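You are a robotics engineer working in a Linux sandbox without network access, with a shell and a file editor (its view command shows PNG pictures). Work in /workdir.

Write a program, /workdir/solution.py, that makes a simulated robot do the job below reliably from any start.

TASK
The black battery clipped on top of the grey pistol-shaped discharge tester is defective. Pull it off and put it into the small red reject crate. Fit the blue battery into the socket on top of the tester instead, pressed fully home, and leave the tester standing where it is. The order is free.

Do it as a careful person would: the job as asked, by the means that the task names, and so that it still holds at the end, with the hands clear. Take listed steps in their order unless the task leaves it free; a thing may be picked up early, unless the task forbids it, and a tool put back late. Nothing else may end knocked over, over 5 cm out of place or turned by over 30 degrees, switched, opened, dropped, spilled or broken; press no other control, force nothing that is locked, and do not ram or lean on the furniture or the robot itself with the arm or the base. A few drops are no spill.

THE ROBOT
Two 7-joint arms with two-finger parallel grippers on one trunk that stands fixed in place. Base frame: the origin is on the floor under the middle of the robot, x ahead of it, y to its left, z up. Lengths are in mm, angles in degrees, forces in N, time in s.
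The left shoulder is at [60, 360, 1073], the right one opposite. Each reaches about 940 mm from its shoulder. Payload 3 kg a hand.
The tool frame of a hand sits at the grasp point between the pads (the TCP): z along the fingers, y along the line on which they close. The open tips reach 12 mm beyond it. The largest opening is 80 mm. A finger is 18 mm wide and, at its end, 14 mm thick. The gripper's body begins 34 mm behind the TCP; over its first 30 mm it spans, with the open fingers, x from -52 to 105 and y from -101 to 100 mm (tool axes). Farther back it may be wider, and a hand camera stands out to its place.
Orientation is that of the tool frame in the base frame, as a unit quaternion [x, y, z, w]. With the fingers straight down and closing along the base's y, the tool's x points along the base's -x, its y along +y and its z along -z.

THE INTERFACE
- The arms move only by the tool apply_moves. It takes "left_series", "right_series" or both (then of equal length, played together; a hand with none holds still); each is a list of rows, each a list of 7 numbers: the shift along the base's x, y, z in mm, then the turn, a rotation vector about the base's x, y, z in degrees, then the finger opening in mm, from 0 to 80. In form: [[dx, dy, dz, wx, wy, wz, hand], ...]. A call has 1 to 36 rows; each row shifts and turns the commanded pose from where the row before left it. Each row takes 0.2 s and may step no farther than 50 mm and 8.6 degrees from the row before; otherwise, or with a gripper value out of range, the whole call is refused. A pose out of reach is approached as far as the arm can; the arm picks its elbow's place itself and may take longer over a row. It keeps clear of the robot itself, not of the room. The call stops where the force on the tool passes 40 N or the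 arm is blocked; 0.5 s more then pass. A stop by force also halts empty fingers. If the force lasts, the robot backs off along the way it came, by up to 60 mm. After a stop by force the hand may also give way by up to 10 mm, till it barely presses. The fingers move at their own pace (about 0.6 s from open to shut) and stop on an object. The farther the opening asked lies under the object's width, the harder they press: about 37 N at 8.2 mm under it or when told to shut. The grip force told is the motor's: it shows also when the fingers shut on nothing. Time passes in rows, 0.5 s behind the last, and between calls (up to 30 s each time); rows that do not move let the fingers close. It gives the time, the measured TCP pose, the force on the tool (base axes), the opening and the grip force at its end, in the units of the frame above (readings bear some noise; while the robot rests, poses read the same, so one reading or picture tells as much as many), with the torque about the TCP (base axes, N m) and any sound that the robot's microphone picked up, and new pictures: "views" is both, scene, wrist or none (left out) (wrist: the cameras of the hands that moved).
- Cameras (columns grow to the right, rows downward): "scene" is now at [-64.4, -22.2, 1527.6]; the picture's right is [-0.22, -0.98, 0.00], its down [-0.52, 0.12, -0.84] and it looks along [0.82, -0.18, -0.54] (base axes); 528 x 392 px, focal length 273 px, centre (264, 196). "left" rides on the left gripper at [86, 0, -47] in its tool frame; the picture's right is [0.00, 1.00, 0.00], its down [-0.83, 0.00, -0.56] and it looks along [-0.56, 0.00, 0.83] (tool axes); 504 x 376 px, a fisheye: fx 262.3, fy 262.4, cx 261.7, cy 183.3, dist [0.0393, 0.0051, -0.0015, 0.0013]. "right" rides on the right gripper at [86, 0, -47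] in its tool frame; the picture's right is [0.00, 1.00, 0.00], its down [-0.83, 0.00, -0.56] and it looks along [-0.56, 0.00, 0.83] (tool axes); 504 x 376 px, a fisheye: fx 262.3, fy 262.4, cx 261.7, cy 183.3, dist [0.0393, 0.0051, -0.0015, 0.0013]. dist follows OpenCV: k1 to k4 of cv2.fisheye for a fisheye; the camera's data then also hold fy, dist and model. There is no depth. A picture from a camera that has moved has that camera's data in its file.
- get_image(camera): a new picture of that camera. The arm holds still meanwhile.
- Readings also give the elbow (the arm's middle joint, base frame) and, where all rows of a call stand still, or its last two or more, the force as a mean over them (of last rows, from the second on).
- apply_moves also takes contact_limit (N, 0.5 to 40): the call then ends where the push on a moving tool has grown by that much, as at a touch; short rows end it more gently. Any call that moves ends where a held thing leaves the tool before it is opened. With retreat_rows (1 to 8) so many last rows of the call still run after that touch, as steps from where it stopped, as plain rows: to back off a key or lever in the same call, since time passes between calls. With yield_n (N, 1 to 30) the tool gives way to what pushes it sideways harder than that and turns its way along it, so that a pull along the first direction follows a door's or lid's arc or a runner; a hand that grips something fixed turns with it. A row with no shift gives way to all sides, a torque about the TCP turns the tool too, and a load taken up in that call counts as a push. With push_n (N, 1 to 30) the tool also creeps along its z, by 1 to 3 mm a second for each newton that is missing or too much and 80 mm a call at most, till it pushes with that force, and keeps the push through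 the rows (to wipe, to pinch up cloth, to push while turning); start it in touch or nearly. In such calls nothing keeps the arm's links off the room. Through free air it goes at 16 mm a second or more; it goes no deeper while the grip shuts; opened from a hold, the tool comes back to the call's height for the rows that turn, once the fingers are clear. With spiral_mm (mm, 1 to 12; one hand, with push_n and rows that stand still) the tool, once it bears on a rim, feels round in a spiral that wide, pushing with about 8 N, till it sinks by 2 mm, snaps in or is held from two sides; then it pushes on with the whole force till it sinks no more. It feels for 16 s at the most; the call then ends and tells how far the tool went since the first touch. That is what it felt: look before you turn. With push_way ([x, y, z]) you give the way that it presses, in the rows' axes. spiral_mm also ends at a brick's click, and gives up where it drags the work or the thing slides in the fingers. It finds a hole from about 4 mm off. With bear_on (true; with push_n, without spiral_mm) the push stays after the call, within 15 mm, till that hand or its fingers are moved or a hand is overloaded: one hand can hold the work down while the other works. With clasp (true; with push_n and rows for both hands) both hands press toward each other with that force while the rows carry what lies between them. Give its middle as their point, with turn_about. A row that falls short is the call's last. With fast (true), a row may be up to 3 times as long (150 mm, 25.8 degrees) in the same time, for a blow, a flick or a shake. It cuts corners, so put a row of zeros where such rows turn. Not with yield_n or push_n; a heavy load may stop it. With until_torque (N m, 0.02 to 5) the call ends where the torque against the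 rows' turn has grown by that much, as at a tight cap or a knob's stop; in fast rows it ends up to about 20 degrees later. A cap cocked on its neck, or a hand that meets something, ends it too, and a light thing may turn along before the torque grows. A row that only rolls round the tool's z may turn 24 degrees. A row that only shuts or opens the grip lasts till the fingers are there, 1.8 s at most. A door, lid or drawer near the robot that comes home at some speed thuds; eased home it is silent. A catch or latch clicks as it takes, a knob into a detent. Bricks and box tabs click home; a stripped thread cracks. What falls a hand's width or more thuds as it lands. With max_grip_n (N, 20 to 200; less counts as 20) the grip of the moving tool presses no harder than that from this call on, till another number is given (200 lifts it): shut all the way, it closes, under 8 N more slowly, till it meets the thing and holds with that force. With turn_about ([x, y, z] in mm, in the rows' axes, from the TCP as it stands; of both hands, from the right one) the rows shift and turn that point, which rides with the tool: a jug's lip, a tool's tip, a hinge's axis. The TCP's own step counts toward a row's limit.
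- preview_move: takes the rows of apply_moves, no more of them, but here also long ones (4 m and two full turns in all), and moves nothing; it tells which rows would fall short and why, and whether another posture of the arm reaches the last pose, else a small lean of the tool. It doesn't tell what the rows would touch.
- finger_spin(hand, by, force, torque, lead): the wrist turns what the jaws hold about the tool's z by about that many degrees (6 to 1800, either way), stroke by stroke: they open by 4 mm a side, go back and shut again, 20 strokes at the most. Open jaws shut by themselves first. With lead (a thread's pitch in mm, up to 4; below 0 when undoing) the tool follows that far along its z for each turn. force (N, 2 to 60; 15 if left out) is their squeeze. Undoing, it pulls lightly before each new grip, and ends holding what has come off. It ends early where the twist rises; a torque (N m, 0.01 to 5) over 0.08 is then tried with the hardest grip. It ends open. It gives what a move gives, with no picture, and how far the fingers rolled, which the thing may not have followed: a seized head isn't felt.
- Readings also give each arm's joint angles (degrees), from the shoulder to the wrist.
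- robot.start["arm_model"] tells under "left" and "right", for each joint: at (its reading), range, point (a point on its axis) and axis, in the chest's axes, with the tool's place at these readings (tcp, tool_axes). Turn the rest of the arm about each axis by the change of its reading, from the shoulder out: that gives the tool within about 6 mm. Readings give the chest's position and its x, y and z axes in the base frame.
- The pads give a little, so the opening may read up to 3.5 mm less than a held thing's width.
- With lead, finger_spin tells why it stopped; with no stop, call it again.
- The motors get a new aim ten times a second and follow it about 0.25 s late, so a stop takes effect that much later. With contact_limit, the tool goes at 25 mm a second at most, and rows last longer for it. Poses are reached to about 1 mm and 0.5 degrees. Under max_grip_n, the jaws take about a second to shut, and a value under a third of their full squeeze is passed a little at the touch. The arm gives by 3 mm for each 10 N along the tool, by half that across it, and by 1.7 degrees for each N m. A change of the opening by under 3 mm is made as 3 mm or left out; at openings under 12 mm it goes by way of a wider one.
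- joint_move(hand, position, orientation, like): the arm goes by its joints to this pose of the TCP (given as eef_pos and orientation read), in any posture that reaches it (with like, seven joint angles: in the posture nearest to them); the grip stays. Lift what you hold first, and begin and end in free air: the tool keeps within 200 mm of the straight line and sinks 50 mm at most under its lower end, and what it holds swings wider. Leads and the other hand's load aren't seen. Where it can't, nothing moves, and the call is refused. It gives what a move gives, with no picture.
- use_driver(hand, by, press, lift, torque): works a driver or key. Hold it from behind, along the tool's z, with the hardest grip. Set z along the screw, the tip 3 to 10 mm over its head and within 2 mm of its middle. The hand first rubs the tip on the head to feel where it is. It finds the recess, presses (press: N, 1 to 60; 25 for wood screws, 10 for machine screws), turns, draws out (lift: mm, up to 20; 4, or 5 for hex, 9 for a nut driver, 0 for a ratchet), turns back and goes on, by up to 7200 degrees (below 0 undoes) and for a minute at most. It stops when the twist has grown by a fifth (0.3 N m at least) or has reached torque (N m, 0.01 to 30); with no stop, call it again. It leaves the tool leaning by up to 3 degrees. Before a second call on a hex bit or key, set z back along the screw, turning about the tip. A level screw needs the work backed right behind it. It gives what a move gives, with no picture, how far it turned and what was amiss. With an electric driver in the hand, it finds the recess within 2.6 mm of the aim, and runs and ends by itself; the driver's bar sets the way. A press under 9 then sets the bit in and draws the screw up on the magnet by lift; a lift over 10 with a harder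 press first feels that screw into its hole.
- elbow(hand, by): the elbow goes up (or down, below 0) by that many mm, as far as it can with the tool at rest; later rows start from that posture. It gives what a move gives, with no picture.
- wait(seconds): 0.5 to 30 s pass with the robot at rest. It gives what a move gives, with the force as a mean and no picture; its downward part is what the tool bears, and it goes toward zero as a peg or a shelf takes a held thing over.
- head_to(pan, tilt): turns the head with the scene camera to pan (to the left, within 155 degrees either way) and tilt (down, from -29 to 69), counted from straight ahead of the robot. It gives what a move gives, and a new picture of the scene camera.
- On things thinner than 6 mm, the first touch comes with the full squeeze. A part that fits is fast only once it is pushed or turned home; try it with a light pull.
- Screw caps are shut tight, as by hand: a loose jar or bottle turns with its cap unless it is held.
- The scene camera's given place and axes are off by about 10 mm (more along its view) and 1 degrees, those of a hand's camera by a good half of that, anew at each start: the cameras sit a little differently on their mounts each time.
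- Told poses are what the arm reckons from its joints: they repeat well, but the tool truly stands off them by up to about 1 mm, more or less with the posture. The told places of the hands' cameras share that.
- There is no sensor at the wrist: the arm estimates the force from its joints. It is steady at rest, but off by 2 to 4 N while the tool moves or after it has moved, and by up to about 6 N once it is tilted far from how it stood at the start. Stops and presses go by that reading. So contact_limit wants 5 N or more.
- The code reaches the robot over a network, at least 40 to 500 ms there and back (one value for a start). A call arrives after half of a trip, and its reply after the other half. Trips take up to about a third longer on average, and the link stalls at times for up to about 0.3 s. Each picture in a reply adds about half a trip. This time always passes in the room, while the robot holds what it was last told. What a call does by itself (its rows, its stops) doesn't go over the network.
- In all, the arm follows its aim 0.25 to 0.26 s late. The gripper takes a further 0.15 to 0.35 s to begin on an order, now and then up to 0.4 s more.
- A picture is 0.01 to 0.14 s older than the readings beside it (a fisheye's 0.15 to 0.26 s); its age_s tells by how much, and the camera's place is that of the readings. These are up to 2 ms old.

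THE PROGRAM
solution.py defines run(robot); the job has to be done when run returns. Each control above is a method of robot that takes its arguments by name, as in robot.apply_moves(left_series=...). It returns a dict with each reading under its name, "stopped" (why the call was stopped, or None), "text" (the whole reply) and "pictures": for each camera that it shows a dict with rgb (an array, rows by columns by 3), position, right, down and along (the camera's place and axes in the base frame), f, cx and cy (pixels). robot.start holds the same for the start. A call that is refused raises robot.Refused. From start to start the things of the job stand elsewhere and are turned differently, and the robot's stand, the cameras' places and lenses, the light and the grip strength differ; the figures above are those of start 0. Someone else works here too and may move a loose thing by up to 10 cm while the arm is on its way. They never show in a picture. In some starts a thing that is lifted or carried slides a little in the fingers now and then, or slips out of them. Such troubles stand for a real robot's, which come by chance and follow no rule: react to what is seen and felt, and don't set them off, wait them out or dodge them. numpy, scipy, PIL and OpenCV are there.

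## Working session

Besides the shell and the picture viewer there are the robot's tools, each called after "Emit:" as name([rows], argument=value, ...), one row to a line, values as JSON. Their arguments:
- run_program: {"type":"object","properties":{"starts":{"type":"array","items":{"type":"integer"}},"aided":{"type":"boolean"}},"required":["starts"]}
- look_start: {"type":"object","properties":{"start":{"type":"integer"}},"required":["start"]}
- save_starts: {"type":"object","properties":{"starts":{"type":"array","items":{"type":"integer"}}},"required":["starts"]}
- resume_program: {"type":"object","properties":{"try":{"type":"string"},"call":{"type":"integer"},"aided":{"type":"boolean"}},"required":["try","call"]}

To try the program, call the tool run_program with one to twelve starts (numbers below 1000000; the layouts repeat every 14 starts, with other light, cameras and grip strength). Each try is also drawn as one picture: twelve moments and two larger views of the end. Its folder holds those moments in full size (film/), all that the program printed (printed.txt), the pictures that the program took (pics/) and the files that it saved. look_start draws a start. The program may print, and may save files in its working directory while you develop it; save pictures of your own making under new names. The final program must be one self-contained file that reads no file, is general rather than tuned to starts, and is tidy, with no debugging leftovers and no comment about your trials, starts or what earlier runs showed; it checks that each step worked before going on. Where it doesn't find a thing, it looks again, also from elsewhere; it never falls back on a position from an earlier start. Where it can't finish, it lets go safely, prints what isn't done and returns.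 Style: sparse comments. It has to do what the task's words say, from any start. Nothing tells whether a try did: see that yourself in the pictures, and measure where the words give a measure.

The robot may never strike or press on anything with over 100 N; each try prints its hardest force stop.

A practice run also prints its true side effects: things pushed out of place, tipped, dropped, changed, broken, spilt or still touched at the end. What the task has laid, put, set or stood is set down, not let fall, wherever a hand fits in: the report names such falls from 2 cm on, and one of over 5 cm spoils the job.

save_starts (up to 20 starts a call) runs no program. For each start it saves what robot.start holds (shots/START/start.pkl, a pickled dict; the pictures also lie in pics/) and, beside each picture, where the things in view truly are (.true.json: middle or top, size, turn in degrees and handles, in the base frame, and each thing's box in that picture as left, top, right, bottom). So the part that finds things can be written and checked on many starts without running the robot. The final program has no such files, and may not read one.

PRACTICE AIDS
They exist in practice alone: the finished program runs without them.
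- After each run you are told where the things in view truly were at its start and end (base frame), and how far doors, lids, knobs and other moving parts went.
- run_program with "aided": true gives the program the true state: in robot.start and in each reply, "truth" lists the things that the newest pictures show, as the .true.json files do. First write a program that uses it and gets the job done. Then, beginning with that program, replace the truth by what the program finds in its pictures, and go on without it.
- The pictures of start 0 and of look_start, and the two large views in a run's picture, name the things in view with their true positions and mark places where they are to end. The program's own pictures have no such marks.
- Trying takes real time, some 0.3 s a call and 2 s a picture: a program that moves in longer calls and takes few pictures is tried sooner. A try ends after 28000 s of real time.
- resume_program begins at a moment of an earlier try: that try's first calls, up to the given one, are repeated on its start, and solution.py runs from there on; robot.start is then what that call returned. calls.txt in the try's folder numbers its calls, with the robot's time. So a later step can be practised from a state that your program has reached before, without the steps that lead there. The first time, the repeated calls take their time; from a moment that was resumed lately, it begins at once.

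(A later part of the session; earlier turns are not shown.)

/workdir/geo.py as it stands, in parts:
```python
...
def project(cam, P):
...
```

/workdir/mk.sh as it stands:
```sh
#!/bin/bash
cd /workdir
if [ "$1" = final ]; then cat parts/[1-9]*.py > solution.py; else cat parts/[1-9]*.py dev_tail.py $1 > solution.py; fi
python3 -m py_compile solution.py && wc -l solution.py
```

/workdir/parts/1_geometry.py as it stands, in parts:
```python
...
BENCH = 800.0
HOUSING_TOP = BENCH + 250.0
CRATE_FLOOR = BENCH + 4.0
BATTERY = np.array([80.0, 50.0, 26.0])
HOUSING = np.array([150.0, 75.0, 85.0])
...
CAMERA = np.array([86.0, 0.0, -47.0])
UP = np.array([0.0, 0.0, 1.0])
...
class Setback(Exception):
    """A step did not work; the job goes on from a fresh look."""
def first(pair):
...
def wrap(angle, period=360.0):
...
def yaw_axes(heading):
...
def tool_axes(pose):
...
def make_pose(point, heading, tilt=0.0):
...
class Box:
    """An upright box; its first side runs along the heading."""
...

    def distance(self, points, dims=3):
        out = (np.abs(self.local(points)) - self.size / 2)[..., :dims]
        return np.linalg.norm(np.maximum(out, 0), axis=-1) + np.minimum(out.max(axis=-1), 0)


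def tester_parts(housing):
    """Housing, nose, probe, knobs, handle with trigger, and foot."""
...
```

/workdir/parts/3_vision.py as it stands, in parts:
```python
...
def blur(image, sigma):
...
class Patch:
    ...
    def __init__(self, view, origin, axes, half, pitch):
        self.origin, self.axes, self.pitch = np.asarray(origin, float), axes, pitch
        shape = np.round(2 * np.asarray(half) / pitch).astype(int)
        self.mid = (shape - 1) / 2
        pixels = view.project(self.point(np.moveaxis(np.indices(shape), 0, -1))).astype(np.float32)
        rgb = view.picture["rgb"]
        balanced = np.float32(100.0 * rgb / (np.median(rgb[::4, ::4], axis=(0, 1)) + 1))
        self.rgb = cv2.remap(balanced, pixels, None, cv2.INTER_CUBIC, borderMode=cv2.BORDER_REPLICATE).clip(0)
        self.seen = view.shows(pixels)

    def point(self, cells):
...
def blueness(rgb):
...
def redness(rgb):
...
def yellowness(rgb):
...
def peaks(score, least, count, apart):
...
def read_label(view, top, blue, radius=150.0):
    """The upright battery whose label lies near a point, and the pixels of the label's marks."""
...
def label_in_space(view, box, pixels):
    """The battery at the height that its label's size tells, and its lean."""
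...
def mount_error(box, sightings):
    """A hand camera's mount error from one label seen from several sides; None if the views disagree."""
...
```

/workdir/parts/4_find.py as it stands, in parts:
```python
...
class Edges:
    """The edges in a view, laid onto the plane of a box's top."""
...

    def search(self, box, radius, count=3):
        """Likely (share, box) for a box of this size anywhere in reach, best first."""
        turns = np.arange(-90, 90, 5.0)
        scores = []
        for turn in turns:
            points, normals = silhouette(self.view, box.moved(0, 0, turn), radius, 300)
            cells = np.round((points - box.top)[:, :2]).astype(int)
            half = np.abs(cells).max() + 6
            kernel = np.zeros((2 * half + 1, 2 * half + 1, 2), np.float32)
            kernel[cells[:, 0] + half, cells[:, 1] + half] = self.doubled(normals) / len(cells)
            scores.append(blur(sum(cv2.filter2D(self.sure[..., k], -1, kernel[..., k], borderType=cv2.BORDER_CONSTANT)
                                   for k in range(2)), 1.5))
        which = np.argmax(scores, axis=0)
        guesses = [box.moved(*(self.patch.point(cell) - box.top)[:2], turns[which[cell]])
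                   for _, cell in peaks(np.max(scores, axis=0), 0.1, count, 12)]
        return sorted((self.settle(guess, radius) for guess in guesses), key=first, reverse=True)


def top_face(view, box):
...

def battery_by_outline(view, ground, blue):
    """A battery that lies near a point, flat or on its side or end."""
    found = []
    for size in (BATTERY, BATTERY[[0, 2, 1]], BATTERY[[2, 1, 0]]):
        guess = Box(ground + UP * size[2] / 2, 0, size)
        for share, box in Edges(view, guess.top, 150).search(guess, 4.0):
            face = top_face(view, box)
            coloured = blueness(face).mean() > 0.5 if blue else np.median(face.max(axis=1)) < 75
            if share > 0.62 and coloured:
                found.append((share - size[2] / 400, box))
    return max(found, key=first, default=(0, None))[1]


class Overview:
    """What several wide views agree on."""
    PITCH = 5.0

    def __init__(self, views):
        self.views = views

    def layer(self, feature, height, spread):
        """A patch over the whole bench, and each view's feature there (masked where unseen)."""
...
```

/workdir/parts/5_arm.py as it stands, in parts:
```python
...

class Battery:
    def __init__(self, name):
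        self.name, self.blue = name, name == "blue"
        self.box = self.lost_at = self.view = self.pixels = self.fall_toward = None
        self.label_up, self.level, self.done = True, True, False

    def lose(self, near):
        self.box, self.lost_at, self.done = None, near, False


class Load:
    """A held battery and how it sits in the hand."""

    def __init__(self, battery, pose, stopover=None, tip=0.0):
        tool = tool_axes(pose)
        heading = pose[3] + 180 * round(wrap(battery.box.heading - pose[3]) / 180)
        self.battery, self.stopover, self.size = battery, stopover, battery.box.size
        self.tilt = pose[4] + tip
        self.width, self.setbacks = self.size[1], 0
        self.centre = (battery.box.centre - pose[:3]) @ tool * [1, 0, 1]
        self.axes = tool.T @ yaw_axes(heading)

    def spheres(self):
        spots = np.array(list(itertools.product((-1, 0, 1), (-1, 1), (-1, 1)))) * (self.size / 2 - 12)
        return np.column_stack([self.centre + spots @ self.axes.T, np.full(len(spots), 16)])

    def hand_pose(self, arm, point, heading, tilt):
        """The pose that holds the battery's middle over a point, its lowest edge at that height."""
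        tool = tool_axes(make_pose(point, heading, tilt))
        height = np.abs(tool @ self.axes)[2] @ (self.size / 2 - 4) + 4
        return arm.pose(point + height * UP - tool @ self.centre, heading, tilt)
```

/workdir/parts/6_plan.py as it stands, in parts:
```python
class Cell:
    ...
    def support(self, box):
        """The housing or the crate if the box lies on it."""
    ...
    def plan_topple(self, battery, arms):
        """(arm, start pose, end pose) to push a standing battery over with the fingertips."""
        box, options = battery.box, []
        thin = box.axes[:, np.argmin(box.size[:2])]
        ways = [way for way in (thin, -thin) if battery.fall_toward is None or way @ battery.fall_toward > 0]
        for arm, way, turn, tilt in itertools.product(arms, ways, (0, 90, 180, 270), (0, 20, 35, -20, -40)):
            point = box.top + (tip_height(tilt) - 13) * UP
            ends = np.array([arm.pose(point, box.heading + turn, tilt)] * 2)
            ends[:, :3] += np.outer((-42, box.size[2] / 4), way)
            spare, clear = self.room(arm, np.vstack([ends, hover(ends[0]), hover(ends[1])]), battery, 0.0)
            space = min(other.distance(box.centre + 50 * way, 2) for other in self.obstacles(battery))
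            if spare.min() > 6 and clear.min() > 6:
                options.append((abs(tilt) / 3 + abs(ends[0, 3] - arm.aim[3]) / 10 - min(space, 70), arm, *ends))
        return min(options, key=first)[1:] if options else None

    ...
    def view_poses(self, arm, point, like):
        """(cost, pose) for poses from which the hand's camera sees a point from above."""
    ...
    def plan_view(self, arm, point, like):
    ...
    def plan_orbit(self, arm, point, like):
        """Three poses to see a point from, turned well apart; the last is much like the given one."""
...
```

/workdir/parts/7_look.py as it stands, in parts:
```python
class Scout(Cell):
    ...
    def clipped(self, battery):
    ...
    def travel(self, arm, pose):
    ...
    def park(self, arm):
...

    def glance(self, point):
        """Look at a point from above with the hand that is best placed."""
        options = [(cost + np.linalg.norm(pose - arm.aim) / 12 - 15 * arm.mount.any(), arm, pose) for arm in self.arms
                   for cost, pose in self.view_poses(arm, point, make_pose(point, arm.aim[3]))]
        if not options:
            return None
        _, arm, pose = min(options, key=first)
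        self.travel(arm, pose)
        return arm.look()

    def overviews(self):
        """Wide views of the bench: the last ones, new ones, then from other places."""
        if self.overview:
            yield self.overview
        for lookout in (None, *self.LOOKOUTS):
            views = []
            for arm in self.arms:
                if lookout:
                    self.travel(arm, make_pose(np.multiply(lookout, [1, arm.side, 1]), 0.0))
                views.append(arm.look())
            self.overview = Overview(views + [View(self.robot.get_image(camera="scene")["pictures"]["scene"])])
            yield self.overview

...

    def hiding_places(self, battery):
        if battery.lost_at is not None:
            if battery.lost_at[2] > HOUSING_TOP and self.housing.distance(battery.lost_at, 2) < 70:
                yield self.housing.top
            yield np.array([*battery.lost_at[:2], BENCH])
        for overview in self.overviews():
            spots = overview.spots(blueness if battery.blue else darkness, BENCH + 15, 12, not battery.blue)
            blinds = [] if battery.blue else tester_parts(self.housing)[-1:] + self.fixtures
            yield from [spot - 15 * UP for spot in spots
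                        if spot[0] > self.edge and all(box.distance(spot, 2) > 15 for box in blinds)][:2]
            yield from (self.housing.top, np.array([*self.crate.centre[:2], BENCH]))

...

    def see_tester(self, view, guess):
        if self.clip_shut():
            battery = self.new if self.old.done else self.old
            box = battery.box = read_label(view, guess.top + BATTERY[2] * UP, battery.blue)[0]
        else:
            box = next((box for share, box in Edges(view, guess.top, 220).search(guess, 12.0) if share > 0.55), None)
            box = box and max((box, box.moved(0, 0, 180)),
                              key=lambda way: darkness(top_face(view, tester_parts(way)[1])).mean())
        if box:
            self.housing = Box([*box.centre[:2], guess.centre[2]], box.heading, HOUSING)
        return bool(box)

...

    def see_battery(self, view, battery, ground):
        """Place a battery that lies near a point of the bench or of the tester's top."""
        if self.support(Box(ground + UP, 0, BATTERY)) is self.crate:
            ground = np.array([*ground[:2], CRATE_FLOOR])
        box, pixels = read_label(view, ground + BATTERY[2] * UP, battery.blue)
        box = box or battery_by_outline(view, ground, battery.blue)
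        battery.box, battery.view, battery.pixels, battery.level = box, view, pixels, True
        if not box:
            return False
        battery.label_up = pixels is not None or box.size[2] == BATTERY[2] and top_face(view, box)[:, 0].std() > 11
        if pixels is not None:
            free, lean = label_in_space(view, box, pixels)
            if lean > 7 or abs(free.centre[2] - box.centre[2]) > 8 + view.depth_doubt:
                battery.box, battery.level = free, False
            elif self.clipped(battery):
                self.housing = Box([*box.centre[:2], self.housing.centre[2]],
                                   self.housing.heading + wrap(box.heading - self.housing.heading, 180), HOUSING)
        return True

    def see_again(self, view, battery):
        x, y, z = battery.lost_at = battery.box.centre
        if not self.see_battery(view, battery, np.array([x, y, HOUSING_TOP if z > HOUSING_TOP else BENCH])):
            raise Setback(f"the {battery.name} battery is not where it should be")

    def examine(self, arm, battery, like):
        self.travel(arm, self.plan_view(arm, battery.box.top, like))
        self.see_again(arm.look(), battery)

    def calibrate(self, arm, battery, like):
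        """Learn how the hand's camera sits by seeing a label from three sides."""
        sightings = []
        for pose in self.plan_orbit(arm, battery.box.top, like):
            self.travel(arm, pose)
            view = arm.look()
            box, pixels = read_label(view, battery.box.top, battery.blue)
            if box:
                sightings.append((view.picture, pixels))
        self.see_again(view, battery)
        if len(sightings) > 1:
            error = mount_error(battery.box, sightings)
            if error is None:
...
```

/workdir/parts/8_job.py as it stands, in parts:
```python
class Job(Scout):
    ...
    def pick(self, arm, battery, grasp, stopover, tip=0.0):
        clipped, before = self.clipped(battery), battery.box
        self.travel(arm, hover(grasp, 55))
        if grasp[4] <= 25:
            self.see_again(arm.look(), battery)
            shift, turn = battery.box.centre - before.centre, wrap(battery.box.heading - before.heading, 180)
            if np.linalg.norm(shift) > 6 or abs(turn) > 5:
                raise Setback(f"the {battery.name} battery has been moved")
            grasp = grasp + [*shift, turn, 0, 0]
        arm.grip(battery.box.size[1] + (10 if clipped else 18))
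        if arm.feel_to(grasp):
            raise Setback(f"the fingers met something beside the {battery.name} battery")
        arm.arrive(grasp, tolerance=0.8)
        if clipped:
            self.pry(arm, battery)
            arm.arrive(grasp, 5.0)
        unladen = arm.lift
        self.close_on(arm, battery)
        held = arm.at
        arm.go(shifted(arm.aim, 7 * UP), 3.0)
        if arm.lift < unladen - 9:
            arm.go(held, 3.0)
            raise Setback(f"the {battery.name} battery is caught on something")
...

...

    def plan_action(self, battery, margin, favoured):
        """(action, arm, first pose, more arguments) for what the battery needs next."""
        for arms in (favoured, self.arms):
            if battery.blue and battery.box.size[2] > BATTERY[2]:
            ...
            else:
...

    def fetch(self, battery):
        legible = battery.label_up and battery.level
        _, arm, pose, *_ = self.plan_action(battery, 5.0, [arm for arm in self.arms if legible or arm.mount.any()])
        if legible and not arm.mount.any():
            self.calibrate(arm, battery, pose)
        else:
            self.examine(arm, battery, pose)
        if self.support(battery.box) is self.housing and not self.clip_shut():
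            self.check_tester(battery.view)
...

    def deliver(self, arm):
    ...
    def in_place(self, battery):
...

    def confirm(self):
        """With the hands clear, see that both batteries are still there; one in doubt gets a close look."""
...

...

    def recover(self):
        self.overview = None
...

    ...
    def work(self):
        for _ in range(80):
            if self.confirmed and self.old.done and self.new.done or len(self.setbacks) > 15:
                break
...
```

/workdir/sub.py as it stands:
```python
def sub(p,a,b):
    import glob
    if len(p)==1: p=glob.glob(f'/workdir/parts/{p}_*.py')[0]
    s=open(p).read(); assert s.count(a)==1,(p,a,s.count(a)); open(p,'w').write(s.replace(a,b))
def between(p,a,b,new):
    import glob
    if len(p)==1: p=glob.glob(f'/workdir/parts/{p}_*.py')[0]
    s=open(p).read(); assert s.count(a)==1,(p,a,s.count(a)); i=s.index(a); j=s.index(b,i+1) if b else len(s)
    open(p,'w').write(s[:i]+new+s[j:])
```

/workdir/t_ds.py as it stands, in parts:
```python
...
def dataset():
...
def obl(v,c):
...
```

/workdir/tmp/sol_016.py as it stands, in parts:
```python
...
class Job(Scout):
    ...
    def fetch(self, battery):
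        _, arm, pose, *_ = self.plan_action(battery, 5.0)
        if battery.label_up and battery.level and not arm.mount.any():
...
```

View /workdir/tmp/m.png

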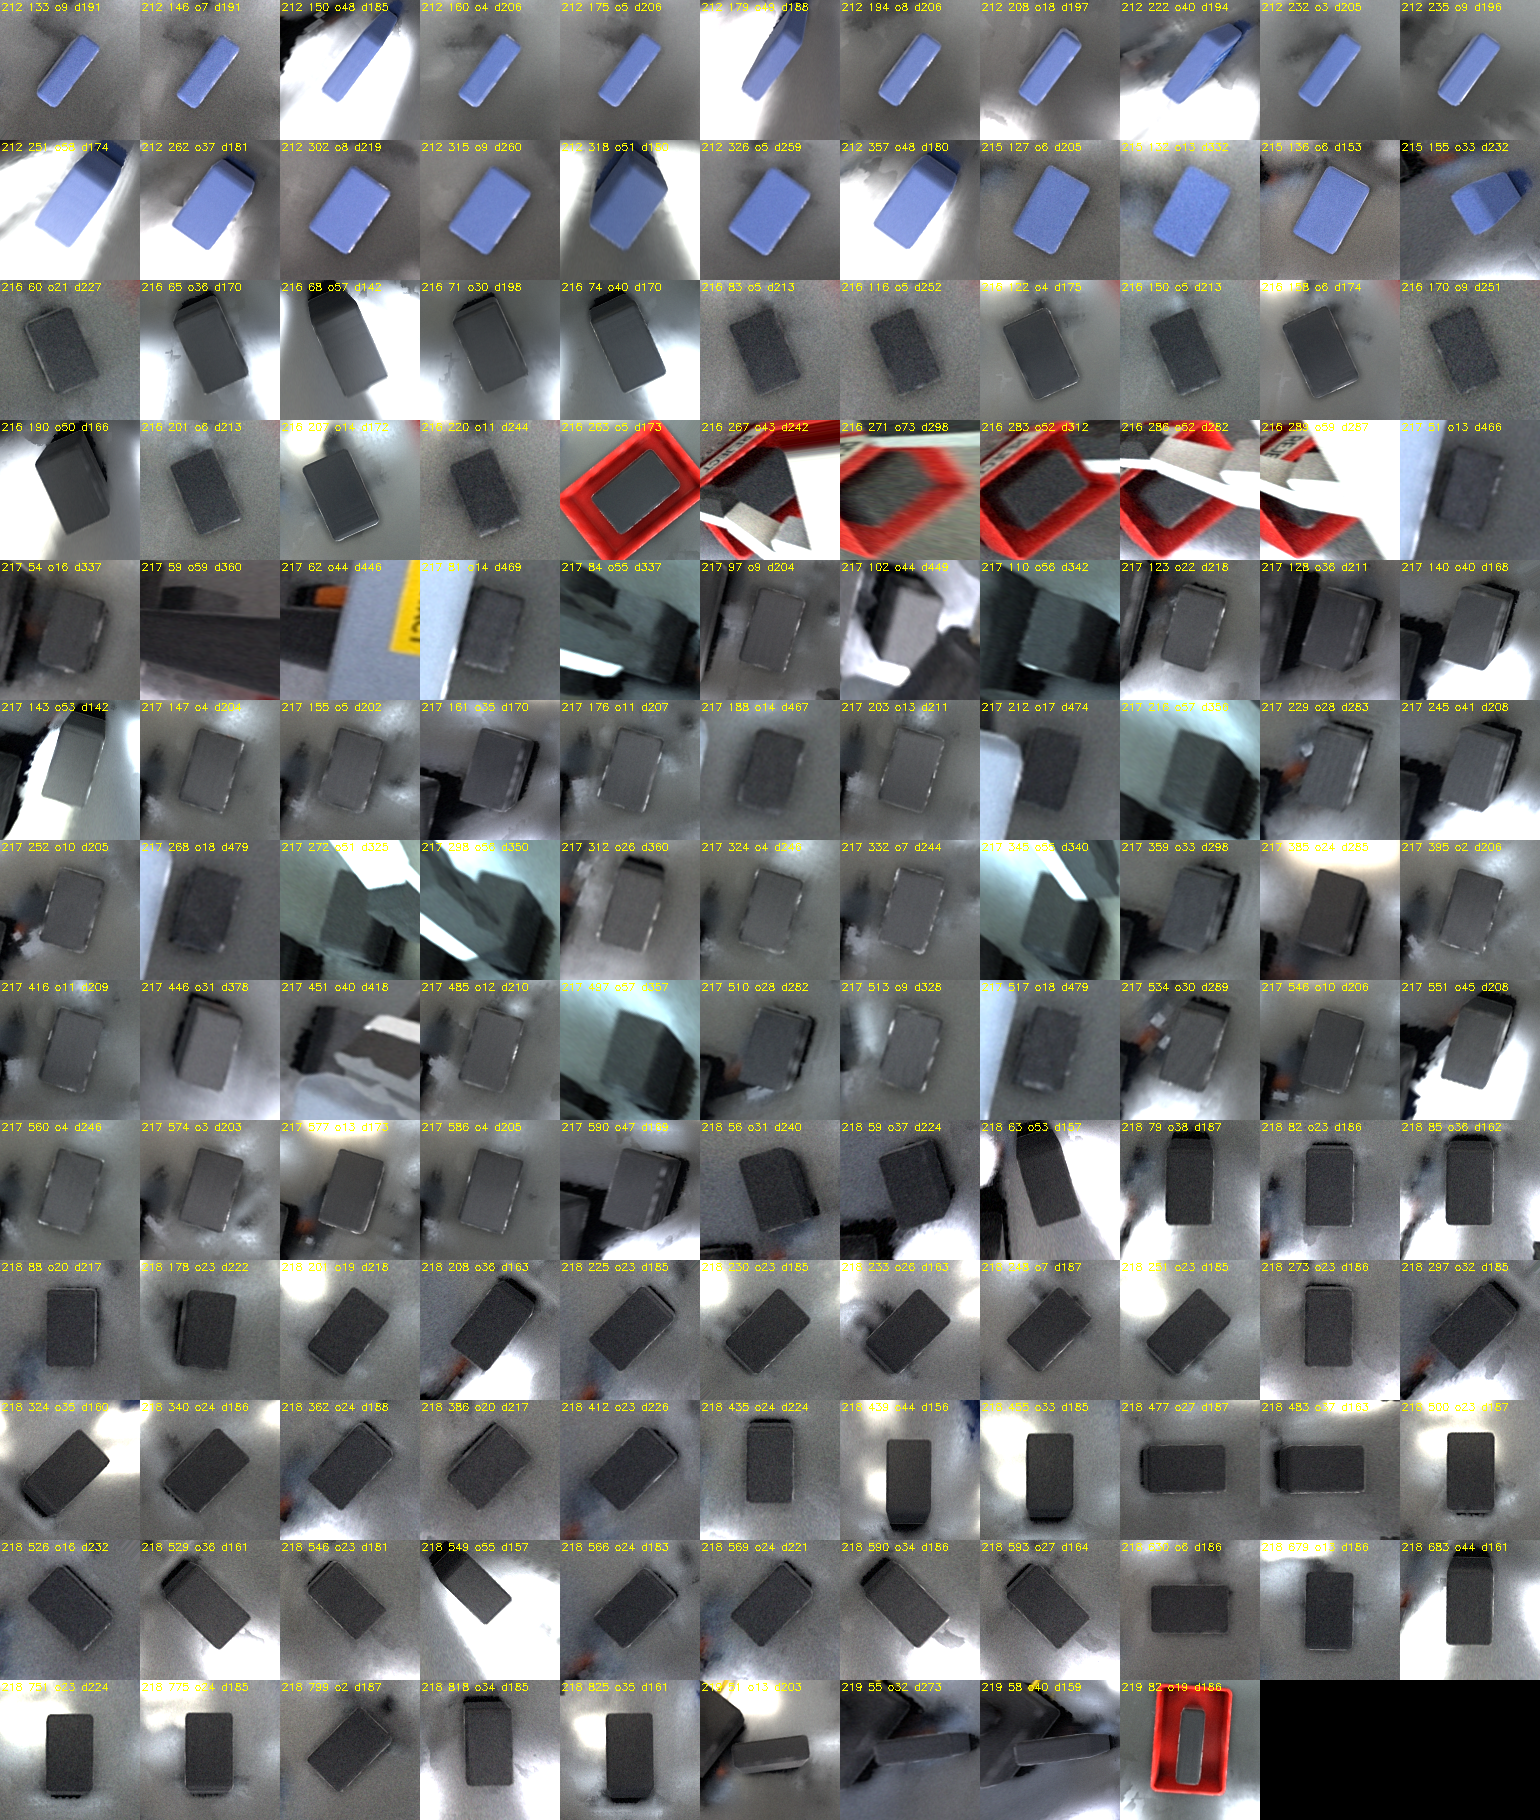

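```bash
cd /workdir && cat > t_ds2.py <<'E'
from t_ds import *
import multiprocessing as mp
cv2.setNumThreads(1)
D=dataset()
def one(i):
    e=D[i]; rng=np.random.default_rng(i); v=e['v']; g=np.r_[e['c'][:2]+rng.uniform(-50,50,2),BENCH+4*(e['crate'].distance(e['c'],2)<0)]
    out=[]
    for size in (BATTERY, BATTERY[[0, 2, 1]], BATTERY[[2, 1, 0]]):
        guess = Box(g + UP * size[2] / 2, 0, size)
        for share, box in Edges(v, guess.top, 150).search(guess, 4.0):
            face = top_face(v, box)
            out.append(dict(share=share,box=box,h=size[2],d=np.linalg.norm(box.centre-e['c']),med=np.median(face.max(axis=1)),std=face.mean(axis=1).std(),blue=blueness(face).mean(),foot=tester_parts(e['housing'])[-1].distance(box.centre,2)))
    return out
if __name__=='__main__':
    with mp.Pool(2) as p: R=p.map(one,range(len(D)))
    for e,o in zip(D,R):
        t=max([x for x in o if x['d']<7],key=lambda x:x['share'],default=None)
        f=max([x for x in o if x['d']>=7 and (x['blue']>.5)==e['blue'] and x['foot']>10],key=lambda x:x['share'],default=None)
        s=lambda x:'-' if not x else '%.2f h%d d%.0f m%.0f s%.0f'%(x['share'],x['h'],x['d'],x['med'],x['std'])
        if not t or t['share']<.72 or (f and f['share']>min(.6,t['share']-.12)) or (not e['blue'] and t['med']>75): print(e['r'][-3:],e['n'],'o%.0f d%.0f'%obl(e['v'],e['c']),'|',s(t),'|',s(f))
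E
time python3 t_ds2.py
```

```text
212 150 o48 d185 | - | -
212 179 o49 d188 | - | -
216 60 o21 d227 | 0.65 h26 d6 m52 s5 | 0.48 h50 d164 m194 s7
216 68 o57 d142 | 0.88 h26 d3 m77 s11 | 0.55 h26 d14 m71 s18
216 74 o40 d170 | 0.90 h26 d1 m63 s4 | 0.62 h26 d11 m61 s8
216 116 o5 d252 | 0.70 h26 d5 m49 s5 | 0.49 h50 d174 m167 s10
216 122 o4 d175 | - | 0.84 h26 d10 m50 s4
216 158 o6 d174 | - | 0.77 h26 d10 m48 s4
216 170 o9 d251 | 0.67 h26 d5 m54 s5 | 0.59 h80 d190 m219 s11
216 207 o14 d172 | - | 0.84 h26 d11 m50 s2
216 220 o11 d244 | 0.70 h26 d5 m45 s4 | 0.54 h80 d124 m205 s9
216 267 o43 d242 | 0.44 h26 d4 m50 s37 | 0.47 h50 d45 m46 s9
216 271 o73 d298 | - | 0.72 h50 d100 m48 s3
216 286 o52 d282 | - | 0.58 h26 d26 m85 s43
216 289 o59 d287 | - | 0.53 h50 d35 m103 s74
217 51 o13 d466 | 0.47 h26 d6 m58 s5 | 0.47 h50 d25 m57 s9
217 54 o16 d337 | 0.58 h26 d1 m52 s2 | 0.35 h50 d13 m53 s2
217 59 o59 d360 | - | 0.62 h80 d176 m73 s3
217 62 o44 d446 | - | 0.60 h50 d48 m28 s12
217 81 o14 d469 | 0.70 h26 d2 m59 s4 | 0.43 h26 d81 m69 s2
217 84 o55 d337 | - | 0.53 h80 d29 m53 s3
217 97 o9 d204 | 0.59 h26 d3 m61 s3 | 0.52 h50 d126 m119 s30
217 102 o44 d449 | 0.68 h26 d3 m124 s11 | 0.41 h50 d133 m135 s27
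217 110 o56 d342 | 0.73 h26 d2 m64 s2 | 0.72 h80 d178 m56 s2
217 123 o22 d218 | 0.71 h26 d3 m66 s2 | 0.37 h50 d161 m450 s27
217 128 o36 d211 | 0.69 h26 d1 m52 s5 | 0.58 h50 d16 m54 s7
217 143 o53 d142 | 0.73 h26 d3 m89 s11 | 0.58 h80 d123 m73 s28
217 147 o4 d204 | 0.55 h26 d2 m66 s5 | 0.41 h26 d92 m76 s17
217 155 o5 d202 | 0.62 h26 d1 m68 s4 | 0.33 h50 d118 m327 s38
217 176 o11 d207 | 0.49 h26 d3 m68 s4 | 0.33 h50 d134 m365 s27
217 188 o14 d467 | 0.57 h26 d3 m49 s2 | 0.42 h80 d61 m87 s4
217 203 o13 d211 | 0.51 h26 d3 m67 s5 | 0.42 h80 d179 m160 s5
217 212 o17 d474 | 0.49 h26 d2 m42 s2 | 0.49 h80 d30 m42 s2
217 252 o10 d205 | 0.55 h26 d2 m63 s2 | 0.37 h80 d166 m180 s11
217 268 o18 d479 | 0.54 h26 d2 m44 s3 | 0.40 h80 d151 m41 s3
217 272 o51 d325 | - | 0.47 h26 d86 m261 s25
217 298 o56 d350 | - | 0.60 h80 d35 m61 s4
217 324 o4 d246 | 0.49 h26 d4 m68 s5 | 0.28 h50 d145 m87 s14
217 332 o7 d244 | 0.52 h26 d2 m70 s2 | -
217 345 o55 d340 | 0.69 h26 d3 m62 s57 | 0.43 h50 d105 m323 s2
217 359 o33 d298 | 0.69 h26 d1 m61 s3 | 0.35 h80 d108 m259 s19
217 395 o2 d206 | 0.59 h26 d3 m66 s7 | 0.43 h26 d210 m193 s16
217 416 o11 d209 | 0.40 h26 d4 m65 s5 | 0.31 h80 d147 m398 s1
217 446 o31 d378 | 0.80 h26 d1 m85 s2 | 0.40 h80 d188 m154 s6
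217 451 o40 d418 | - | 0.51 h50 d56 m108 s9
217 485 o12 d210 | 0.44 h26 d2 m64 s3 | 0.37 h80 d118 m364 s8
217 510 o28 d282 | 0.47 h26 d2 m57 s3 | 0.47 h50 d199 m170 s16
217 513 o9 d328 | 0.46 h26 d1 m72 s3 | 0.32 h26 d220 m125 s19
217 517 o18 d479 | 0.48 h26 d2 m52 s3 | 0.51 h26 d16 m52 s6
217 534 o30 d289 | 0.48 h26 d2 m64 s2 | 0.53 h80 d99 m89 s17
217 546 o10 d206 | 0.69 h26 d1 m50 s2 | 0.35 h50 d99 m253 s36
217 560 o4 d246 | 0.56 h26 d3 m69 s4 | 0.30 h80 d133 m123 s14
217 574 o3 d203 | 0.69 h26 d2 m65 s6 | 0.37 h80 d159 m339 s19
217 577 o13 d173 | 0.84 h26 d1 m52 s2 | 0.71 h80 d29 m53 s2
217 590 o47 d169 | 0.71 h26 d2 m62 s4 | 0.58 h80 d143 m327 s1
218 56 o31 d240 | 0.69 h26 d1 m36 s3 | 0.33 h50 d21 m36 s5
218 59 o37 d224 | 0.70 h26 d1 m36 s4 | 0.60 h50 d16 m37 s36
218 88 o20 d217 | 0.66 h26 d1 m43 s4 | 0.41 h80 d32 m43 s3
218 208 o36 d163 | 0.85 h26 d1 m39 s4 | 0.67 h80 d54 m38 s4
218 324 o35 d160 | 0.77 h26 d3 m41 s5 | 0.68 h80 d52 m41 s4
218 483 o37 d163 | 0.76 h26 d3 m38 s3 | 0.62 h26 d9 m38 s10
218 546 o23 d181 | - | 0.85 h26 d8 m44 s4
218 549 o55 d157 | - | 0.93 h26 d8 m66 s7
218 593 o27 d164 | 0.77 h26 d2 m46 s6 | 0.67 h80 d41 m46 s6
218 683 o44 d161 | 0.91 h26 d2 m47 s4 | 0.65 h26 d13 m49 s31
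219 82 o19 d186 | 0.89 h50 d0 m61 s3 | 0.63 h26 d21 m65 s12
real	2m18.349s
user	4m27.721s
sys	0m4.526s
```

```bash
cd /workdir && cp -r parts tmp/parts_before_tumble && python3 - <<'E'
from sub import *
sub('3','''        pixels = view.project(self.point(np.moveaxis(np.indices(shape), 0, -1))).astype(np.float32)
''','''        self.points = self.point(np.moveaxis(np.indices(shape), 0, -1))
        pixels = view.project(self.points).astype(np.float32)
''')
sub('4','''    def search(self, box, radius, count=3):
        """Likely (share, box) for a box of this size anywhere in reach, best first."""''','''    def search(self, box, radius, allowed=True):
        """Likely (share, box) for a box of this size with its middle in an allowed cell, best first."""''')
sub('4','peaks(np.max(scores, axis=0), 0.1, count, 12)','peaks(np.max(scores, axis=0) * allowed, 0.05, 3, 12)')
between('4','def battery_by_outline(','class Overview','''def battery_outlines(view, ground, blue, possible):
    """Boxes, likeliest first, that may be a battery near a point: flat, on its side or on its end."""
    found, boxes = [], []
    for size in (BATTERY, BATTERY[[0, 2, 1]], BATTERY[[2, 1, 0]]):
        guess = Box(ground + UP * size[2] / 2, 0, size)
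        edges = Edges(view, guess.top, 150)
        rgb = blur(edges.patch.rgb, 4)
        dull = (blueness(rgb) + redness(rgb) + yellowness(rgb) < 0.3) & (rgb.max(axis=-1) < 130)
        allowed = (blueness(rgb) > 0.5 if blue else dull) & edges.patch.seen & possible(edges.patch.points)
        found += [(share - size[2] / 500, box) for share, box in edges.search(guess, 4.0, allowed)]
    for score, box in sorted(found, key=first, reverse=True):
        if score > 0.33 and all(other.distance(box.centre, 2) > 30 for other in boxes):
            boxes.append(box)
    return boxes


''')
E
cat > t_ds3.py <<'E'
from t_ds import *
import multiprocessing as mp
cv2.setNumThreads(1)
D=[e for e in dataset() if e['r']!='025_start218' or e['n']<330]
D=[e for e in D if not(e['r']=='025_start216' and e['n']>263)]
if len(sys.argv)>1:
    _i=Edges.__init__
    def init(s,*a):
        _i(s,*a); s.sure=s.grain/(s.power[...,None]+float(sys.argv[1])**2)
    Edges.__init__=init
def one(i):
    e=D[i]; rng=np.random.default_rng(i); v=e['v']; g=np.r_[e['c'][:2]+rng.uniform(-50,50,2),BENCH+4*(e['crate'].distance(e['c'],2)<0)]
    return battery_outlines(v,g,e['blue'],lambda p: tester_parts(e['housing'])[-1].distance(p,2)>10)
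if __name__=='__main__':
    with mp.Pool(2) as p: R=p.map(one,range(len(D)))
    ranks=[];fp=0
    for e,o in zip(D,R):
        k=next((k for k,b in enumerate(o) if np.linalg.norm(b.centre-e['c'])<11.5),None); ranks.append(k); fp+=len(o)-(k is not None)
        if k!=0: print(e['r'][-3:],e['n'],'o%.0f d%.0f'%obl(e['v'],e['c']),k,[(int(b.size[2]),int(np.linalg.norm(b.centre-e['c']))) for b in o])
    print(len(D),'first',ranks.count(0),'none',ranks.count(None),'false',fp)
E
python3 t_ds3.py; python3 t_ds3.py 0.012
```

```text
212 179 o49 d188 None [(50, 16)]
212 251 o58 d174 None []
217 59 o59 d360 None [(50, 181), (80, 94), (26, 31)]
217 62 o44 d446 None [(50, 45)]
217 84 o55 d337 None [(26, 53), (80, 45)]
217 272 o51 d325 None [(26, 79)]
217 451 o40 d418 None [(50, 56), (26, 34)]
217 517 o18 d479 None [(26, 15), (26, 82)]
219 58 o40 d159 None [(80, 128)]
110 first 101 none 9 false 48
212 179 o49 d188 None [(50, 16)]
212 251 o58 d174 None []
217 59 o59 d360 None [(50, 183), (26, 32), (80, 95)]
217 62 o44 d446 None [(26, 53)]
217 84 o55 d337 None [(26, 53), (50, 64)]
217 272 o51 d325 None [(26, 79)]
217 298 o56 d350 None [(80, 35), (26, 94)]
217 451 o40 d418 None [(50, 56), (26, 34)]
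217 517 o18 d479 None [(26, 15), (26, 82)]
219 58 o40 d159 None [(80, 128), (50, 159)]
110 first 100 none 10 false 75
```

```bash
cd /workdir && python3 - <<'E'
from sub import *
between('5','class Battery:','class Load','''class Battery:
    def __init__(self, name):
        self.name, self.blue = name, name == "blue"
        self.box = self.lost_at = self.view = self.fall_toward = None
        self.label_up = self.level = self.done = False
        self.hints, self.failed_searches = [], 0

    def lose(self, near):
        self.box, self.lost_at, self.hints = None, near, []
        self.label_up = self.done = False


''')
between('7','    def glance(self, point):','    def overviews','''    def glance(self, point, earlier=(), arms=None):
        """Look at a point from above with the hand that is best placed, from elsewhere than in earlier views."""
        def sameness(pose):
            camera = pose[:3] + tool_axes(pose) @ CAMERA
            return sum(max(0, 130 - np.linalg.norm(camera - view.position)) / 2 for view in earlier)

        options = [(cost + np.linalg.norm(pose - arm.aim) / 12 - 15 * arm.mount.any() + sameness(pose), arm, pose)
                   for arm in arms or self.arms
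                   for cost, pose in self.view_poses(arm, point, make_pose(point, arm.aim[3]))]
        if not options:
            return None
        _, arm, pose = min(options, key=first)
        self.travel(arm, pose)
        return arm.look()

''')
between('7','    def hiding_places(self, battery):','    def see_tester','''    def on_bench(self, points):
        """Whether a battery could lie on the bench under each point."""
        blocks = tester_parts(self.housing)[-1:] + self.fixtures
        return np.all([points[..., 0] > self.edge] + [box.distance(points, 2) > 10 for box in blocks], axis=0)

    def on_tester(self, points):
        return self.housing.distance(points, 2) < 10

    def hiding_places(self, battery):
        if battery.lost_at is not None:
            if battery.lost_at[2] > HOUSING_TOP and self.housing.distance(battery.lost_at, 2) < 70:
                yield self.housing.top
            below = np.array([*battery.lost_at[:2], BENCH])
            yield below
            yield from filter(self.on_bench, (below + 170 * yaw_axes(turn)[:, 0] for turn in range(0, 360, 72)))
        for overview in self.overviews():
            spots = overview.spots(blueness if battery.blue else darkness, BENCH + 15, 12, not battery.blue)
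            yield from [spot - 15 * UP for spot in spots if battery.blue or self.on_bench(spot)][:2]
            yield from (self.housing.top, np.array([*self.crate.centre[:2], BENCH]))

    def find_battery(self, battery):
        views = []
        for ground in self.hiding_places(battery):
            for look in range(3):
                view = self.glance(ground + 60 * UP, views[-6:])
                if not view:
                    break
                known = len(battery.hints)
                if self.see_battery(view, battery, ground):
                    return
                views.append(view)
                if look == 1 and len(battery.hints) > known:
                    ground = np.array([*battery.hints[known].centre[:2], ground[2]])
                elif look == 1 or ground[2] > BENCH:
                    break
        battery.failed_searches += 1
        raise Setback(f"the {battery.name} battery is not to be seen")

''')
between('7','    def see_battery(self, view, battery, ground):',None,'''    def see_battery(self, view, battery, ground):
        """Place a battery near a point of the bench or the tester's top; without its label that takes two views."""
        if self.support(Box(ground + UP, 0, BATTERY)) is self.crate:
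            ground = np.array([*ground[:2], CRATE_FLOOR])
        box, pixels = read_label(view, ground + BATTERY[2] * UP, battery.blue)
        if not box:
            possible = self.on_tester if ground[2] > CRATE_FLOOR else self.on_bench
            outlines = battery_outlines(view, ground, battery.blue, possible)
            expected = [battery.box] if battery.box else battery.hints
            box = next((box for box in outlines if any(map(box.matches, expected))), None)
            battery.hints += outlines
        if not box:
            return False
        battery.box, battery.view, battery.level = box, view, True
        if pixels is not None:
            battery.label_up = True
            free, lean = label_in_space(view, box, pixels)
            if lean > 7 or abs(free.centre[2] - box.centre[2]) > 8 + view.depth_doubt:
                battery.box, battery.level = free, False
            elif self.clipped(battery):
                self.housing = Box([*box.centre[:2], self.housing.centre[2]],
                                   self.housing.heading + wrap(box.heading - self.housing.heading, 180), HOUSING)
        return True

    def see_again(self, view, battery):
        x, y, z = battery.box.centre
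        if not (view and self.see_battery(view, battery, np.array([x, y, HOUSING_TOP if z > HOUSING_TOP else BENCH]))):
            battery.lose(battery.box.centre)
            raise Setback(f"the {battery.name} battery is not where it should be")

    def examine(self, arm, battery, like):
        if battery.label_up:
            self.travel(arm, self.plan_view(arm, battery.box.top, like))
        self.see_again(arm.look() if battery.label_up else self.glance(battery.box.top + 20 * UP, arms=[arm]), battery)

    def calibrate(self, arm, battery, like):
        """Learn how the hand's camera sits by seeing a label from three sides."""
        sightings = []
        for pose in self.plan_orbit(arm, battery.box.top, like):
            self.travel(arm, pose)
            view = arm.look()
            box, pixels = read_label(view, battery.box.top, battery.blue)
            if box:
                sightings.append((view.picture, pixels))
        self.see_again(view, battery)
        if len(sightings) > 1:
            error = mount_error(battery.box, sightings)
            if error is None:
                raise Setback(f"the {battery.name} battery moved while it was measured")
            arm.mount = error
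''')
sub('1','''    def distance(self, points, dims=3):''','''    def matches(self, other):
        return (self.size[2] == other.size[2] and np.linalg.norm(self.centre - other.centre) < 18
                and abs(wrap(self.heading - other.heading, 180)) < 15)

    def distance(self, points, dims=3):''')
sub('8','''        if grasp[4] <= 25:
''','''        if battery.label_up and grasp[4] <= 25:
''')
between('8','    def fetch(self, battery):','        if self.support(battery.box) is self.housing','''    def fetch(self, battery):
        _, arm, pose, *_ = self.plan_action(battery, 5.0, self.arms)
        for target in (battery, self.new, self.old):
            if not arm.mount.any() and target.label_up and target.level and self.view_poses(arm, target.box.top, pose):
                self.calibrate(arm, target, pose)
                break
        self.examine(arm, battery, pose)
''')
between('8','    def confirm(self):','    def recover','''    def wanted(self):
        """The batteries that have not been given up."""
        return [battery for battery in (self.old, self.new) if battery.failed_searches < 2]

    def confirm(self):
        """With the hands clear, see that the batteries are still there; one in doubt gets a close look."""
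        for arm in self.arms:
            self.park(arm)
        self.overview, self.confirmed = None, True
        views = next(self.overviews()).views
        for battery in self.wanted():
            colour = blueness if battery.blue else darkness
            if not any(np.mean(colour(top_face(view, battery.box)) > 0) > 0.25 for view in views):
                battery.lose(battery.box.centre)

    def step(self):
        holder = next((arm for arm in self.arms if arm.load), None)
        unseen = next((battery for battery in self.wanted() if not battery.box), None)
        battery = next((battery for battery in self.wanted() if not battery.done), None)
        if holder:
            self.deliver(holder)
        elif self.searches:
            self.searches[0]()
            self.searches.pop(0)
        elif unseen:
            self.find_battery(unseen)
        elif battery:
            battery.done = self.in_place(battery)
            if not battery.done:
                self.fetch(battery)
        else:
            self.confirm()

''')
sub('8','if self.confirmed and self.old.done and self.new.done or len(self.setbacks) > 15:','if self.confirmed and all(battery.done for battery in self.wanted()) or len(self.setbacks) > 15:')
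E
grep -n "\.level\|label_up\|\.pixels" parts/*.py | cut -c1-170
```

```text
parts/5_arm.py:107:        self.label_up = self.level = self.done = False
parts/5_arm.py:112:        self.label_up = self.done = False
parts/7_look.py:162:        battery.box, battery.view, battery.level = box, view, True
parts/7_look.py:164:            battery.label_up = True
parts/7_look.py:167:                battery.box, battery.level = free, False
parts/7_look.py:180:        if battery.label_up:
parts/7_look.py:182:        self.see_again(arm.look() if battery.label_up else self.glance(battery.box.top + 20 * UP, arms=[arm]), battery)
parts/8_job.py:35:        if battery.label_up and grasp[4] <= 25:
parts/8_job.py:174:            elif battery.blue and not battery.label_up:
parts/8_job.py:189:            if not arm.mount.any() and target.label_up and target.level and self.view_poses(arm, target.box.top, pose):
parts/8_job.py:209:            return self.clipped(battery) and battery.level
parts/8_job.py:212:        return battery.level and self.crate.distance(battery.box.world(CORNERS * battery.box.size / 2), 2).max() < 2
```

```bash
cd /workdir && python3 - <<'E'
from sub import *
between('7','    def find_battery(self, battery):','    def see_tester','''    def find_battery(self, battery):
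        views = []

        def found_near(point):
            view = self.glance(point + 60 * UP, views)
            views.extend([view] if view else [])
            return view and self.see_battery(view, battery, point)

        for ground in self.hiding_places(battery):
            known = len(battery.hints)
            if found_near(ground) or found_near(ground) or any(
                    found_near(np.array([*hint.centre[:2], ground[2]])) for hint in battery.hints[known:known + 2]):
                return
        battery.failed_searches += 1
        raise Setback(f"the {battery.name} battery is not to be seen")

''')
between('7','    def examine(self, arm, battery, like):','    def calibrate','''    def examine(self, arm, battery, like):
        """Look from a pose much like the given one, or from above if only the outline can be seen."""
        if battery.label_up:
            self.travel(arm, self.plan_view(arm, battery.box.top, like))
            self.see_again(arm.look(), battery)
        else:
            self.see_again(self.glance(battery.box.top + 20 * UP, arms=[arm]), battery)

''')
sub('7','''            box = battery.box = read_label(view, guess.top + BATTERY[2] * UP, battery.blue)[0]
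''','''            box = battery.box = read_label(view, guess.top + BATTERY[2] * UP, battery.blue)[0]
            battery.label_up = battery.level = bool(box)
''')
sub('8','''    def plan_action(self, battery, margin, favoured):
        """(action, arm, first pose, more arguments) for what the battery needs next."""
        for arms in (favoured, self.arms):''','''    def plan_action(self, battery, margin, favoured=None):
        """(action, arm, first pose, more arguments) for what the battery needs next."""
        for arms in filter(None, (favoured, self.arms)):''')
sub('8','self.plan_action(battery, 5.0, self.arms)','self.plan_action(battery, 5.0)')
sub('6','''        """(arm, start pose, end pose) to push a standing battery over with the fingertips."""''','''        """(arm, start pose, end pose) to push a standing battery over; a rising push keeps it from sliding."""''')
sub('6','''            ends[:, :3] += np.outer((-42, box.size[2] / 4), way)
''','''            ends[:, :3] += np.outer((-42, box.size[2] / 4), way) + np.outer((-5, 11), UP)
''')
E
./mk.sh; grep -n "topple right" -B1 runs/025_start212/log.txt | head -3; sed -n '/FAKE DROP blue/,/find_battery/p' runs/025_start212/log.txt | cut -c1-100; cat x5.py | head -5
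```

```text
1580 solution.py
262-  see_battery blue Box([820.1 -68.  825. ] -36.8) ERR [2.3 0.5 0. ] 0.2 tilt 90 NOTLEVEL up=False [80. 26. 50.] 2.5s
263: topple right blue [ 795. -102.  851.  143.  -20.    0.] [828. -58. 851. 143. -20.   0.]
FAKE DROP blue [806.9 -82.2 972.5 144.2 -30.1   0. ]
      #126 t250.5 r n1 [807.  -82.3 972.2] F [ 0.5  1.1 -1.9] g 55.9 J [27 46 -2] E [ 1 -3  0]  hear
      #127 t251.5 r n1 [806.7 -82.1 971.8] F [ 0.4  1.3 -1.3] g 55.9 J [26 45 -2] E [ 1 -3  0] 
      #128 t253.5 r n1 [806.6 -82.2 971.8] F [ 0.2  1.3 -1.2] g 0.0 J [26 45 -2] E [ 1 -3  0] 
SETBACK the blue battery slipped out of the fingers ['fit']
recover
      #129 t255.0 r n1 [806.6 -82.3 971.8] F [ 0.4  1.3 -1.2] g 7.9 J [26 45 -2] E [ 1 -3  1] 
      #130 t256.6 r n1 [806.6 -82.2 971.7] F [ 0.3  1.4 -1.2] g 80.1 J [26 45 -2] E [ 1 -3  0] 
find_battery blue

_gb = Arm.go_by
LEFT = {}
def _go_by(self, corners):
    if self.load:
```

```bash
cd /workdir && ./mk.sh x5.py
```

```text
1602 solution.py
```

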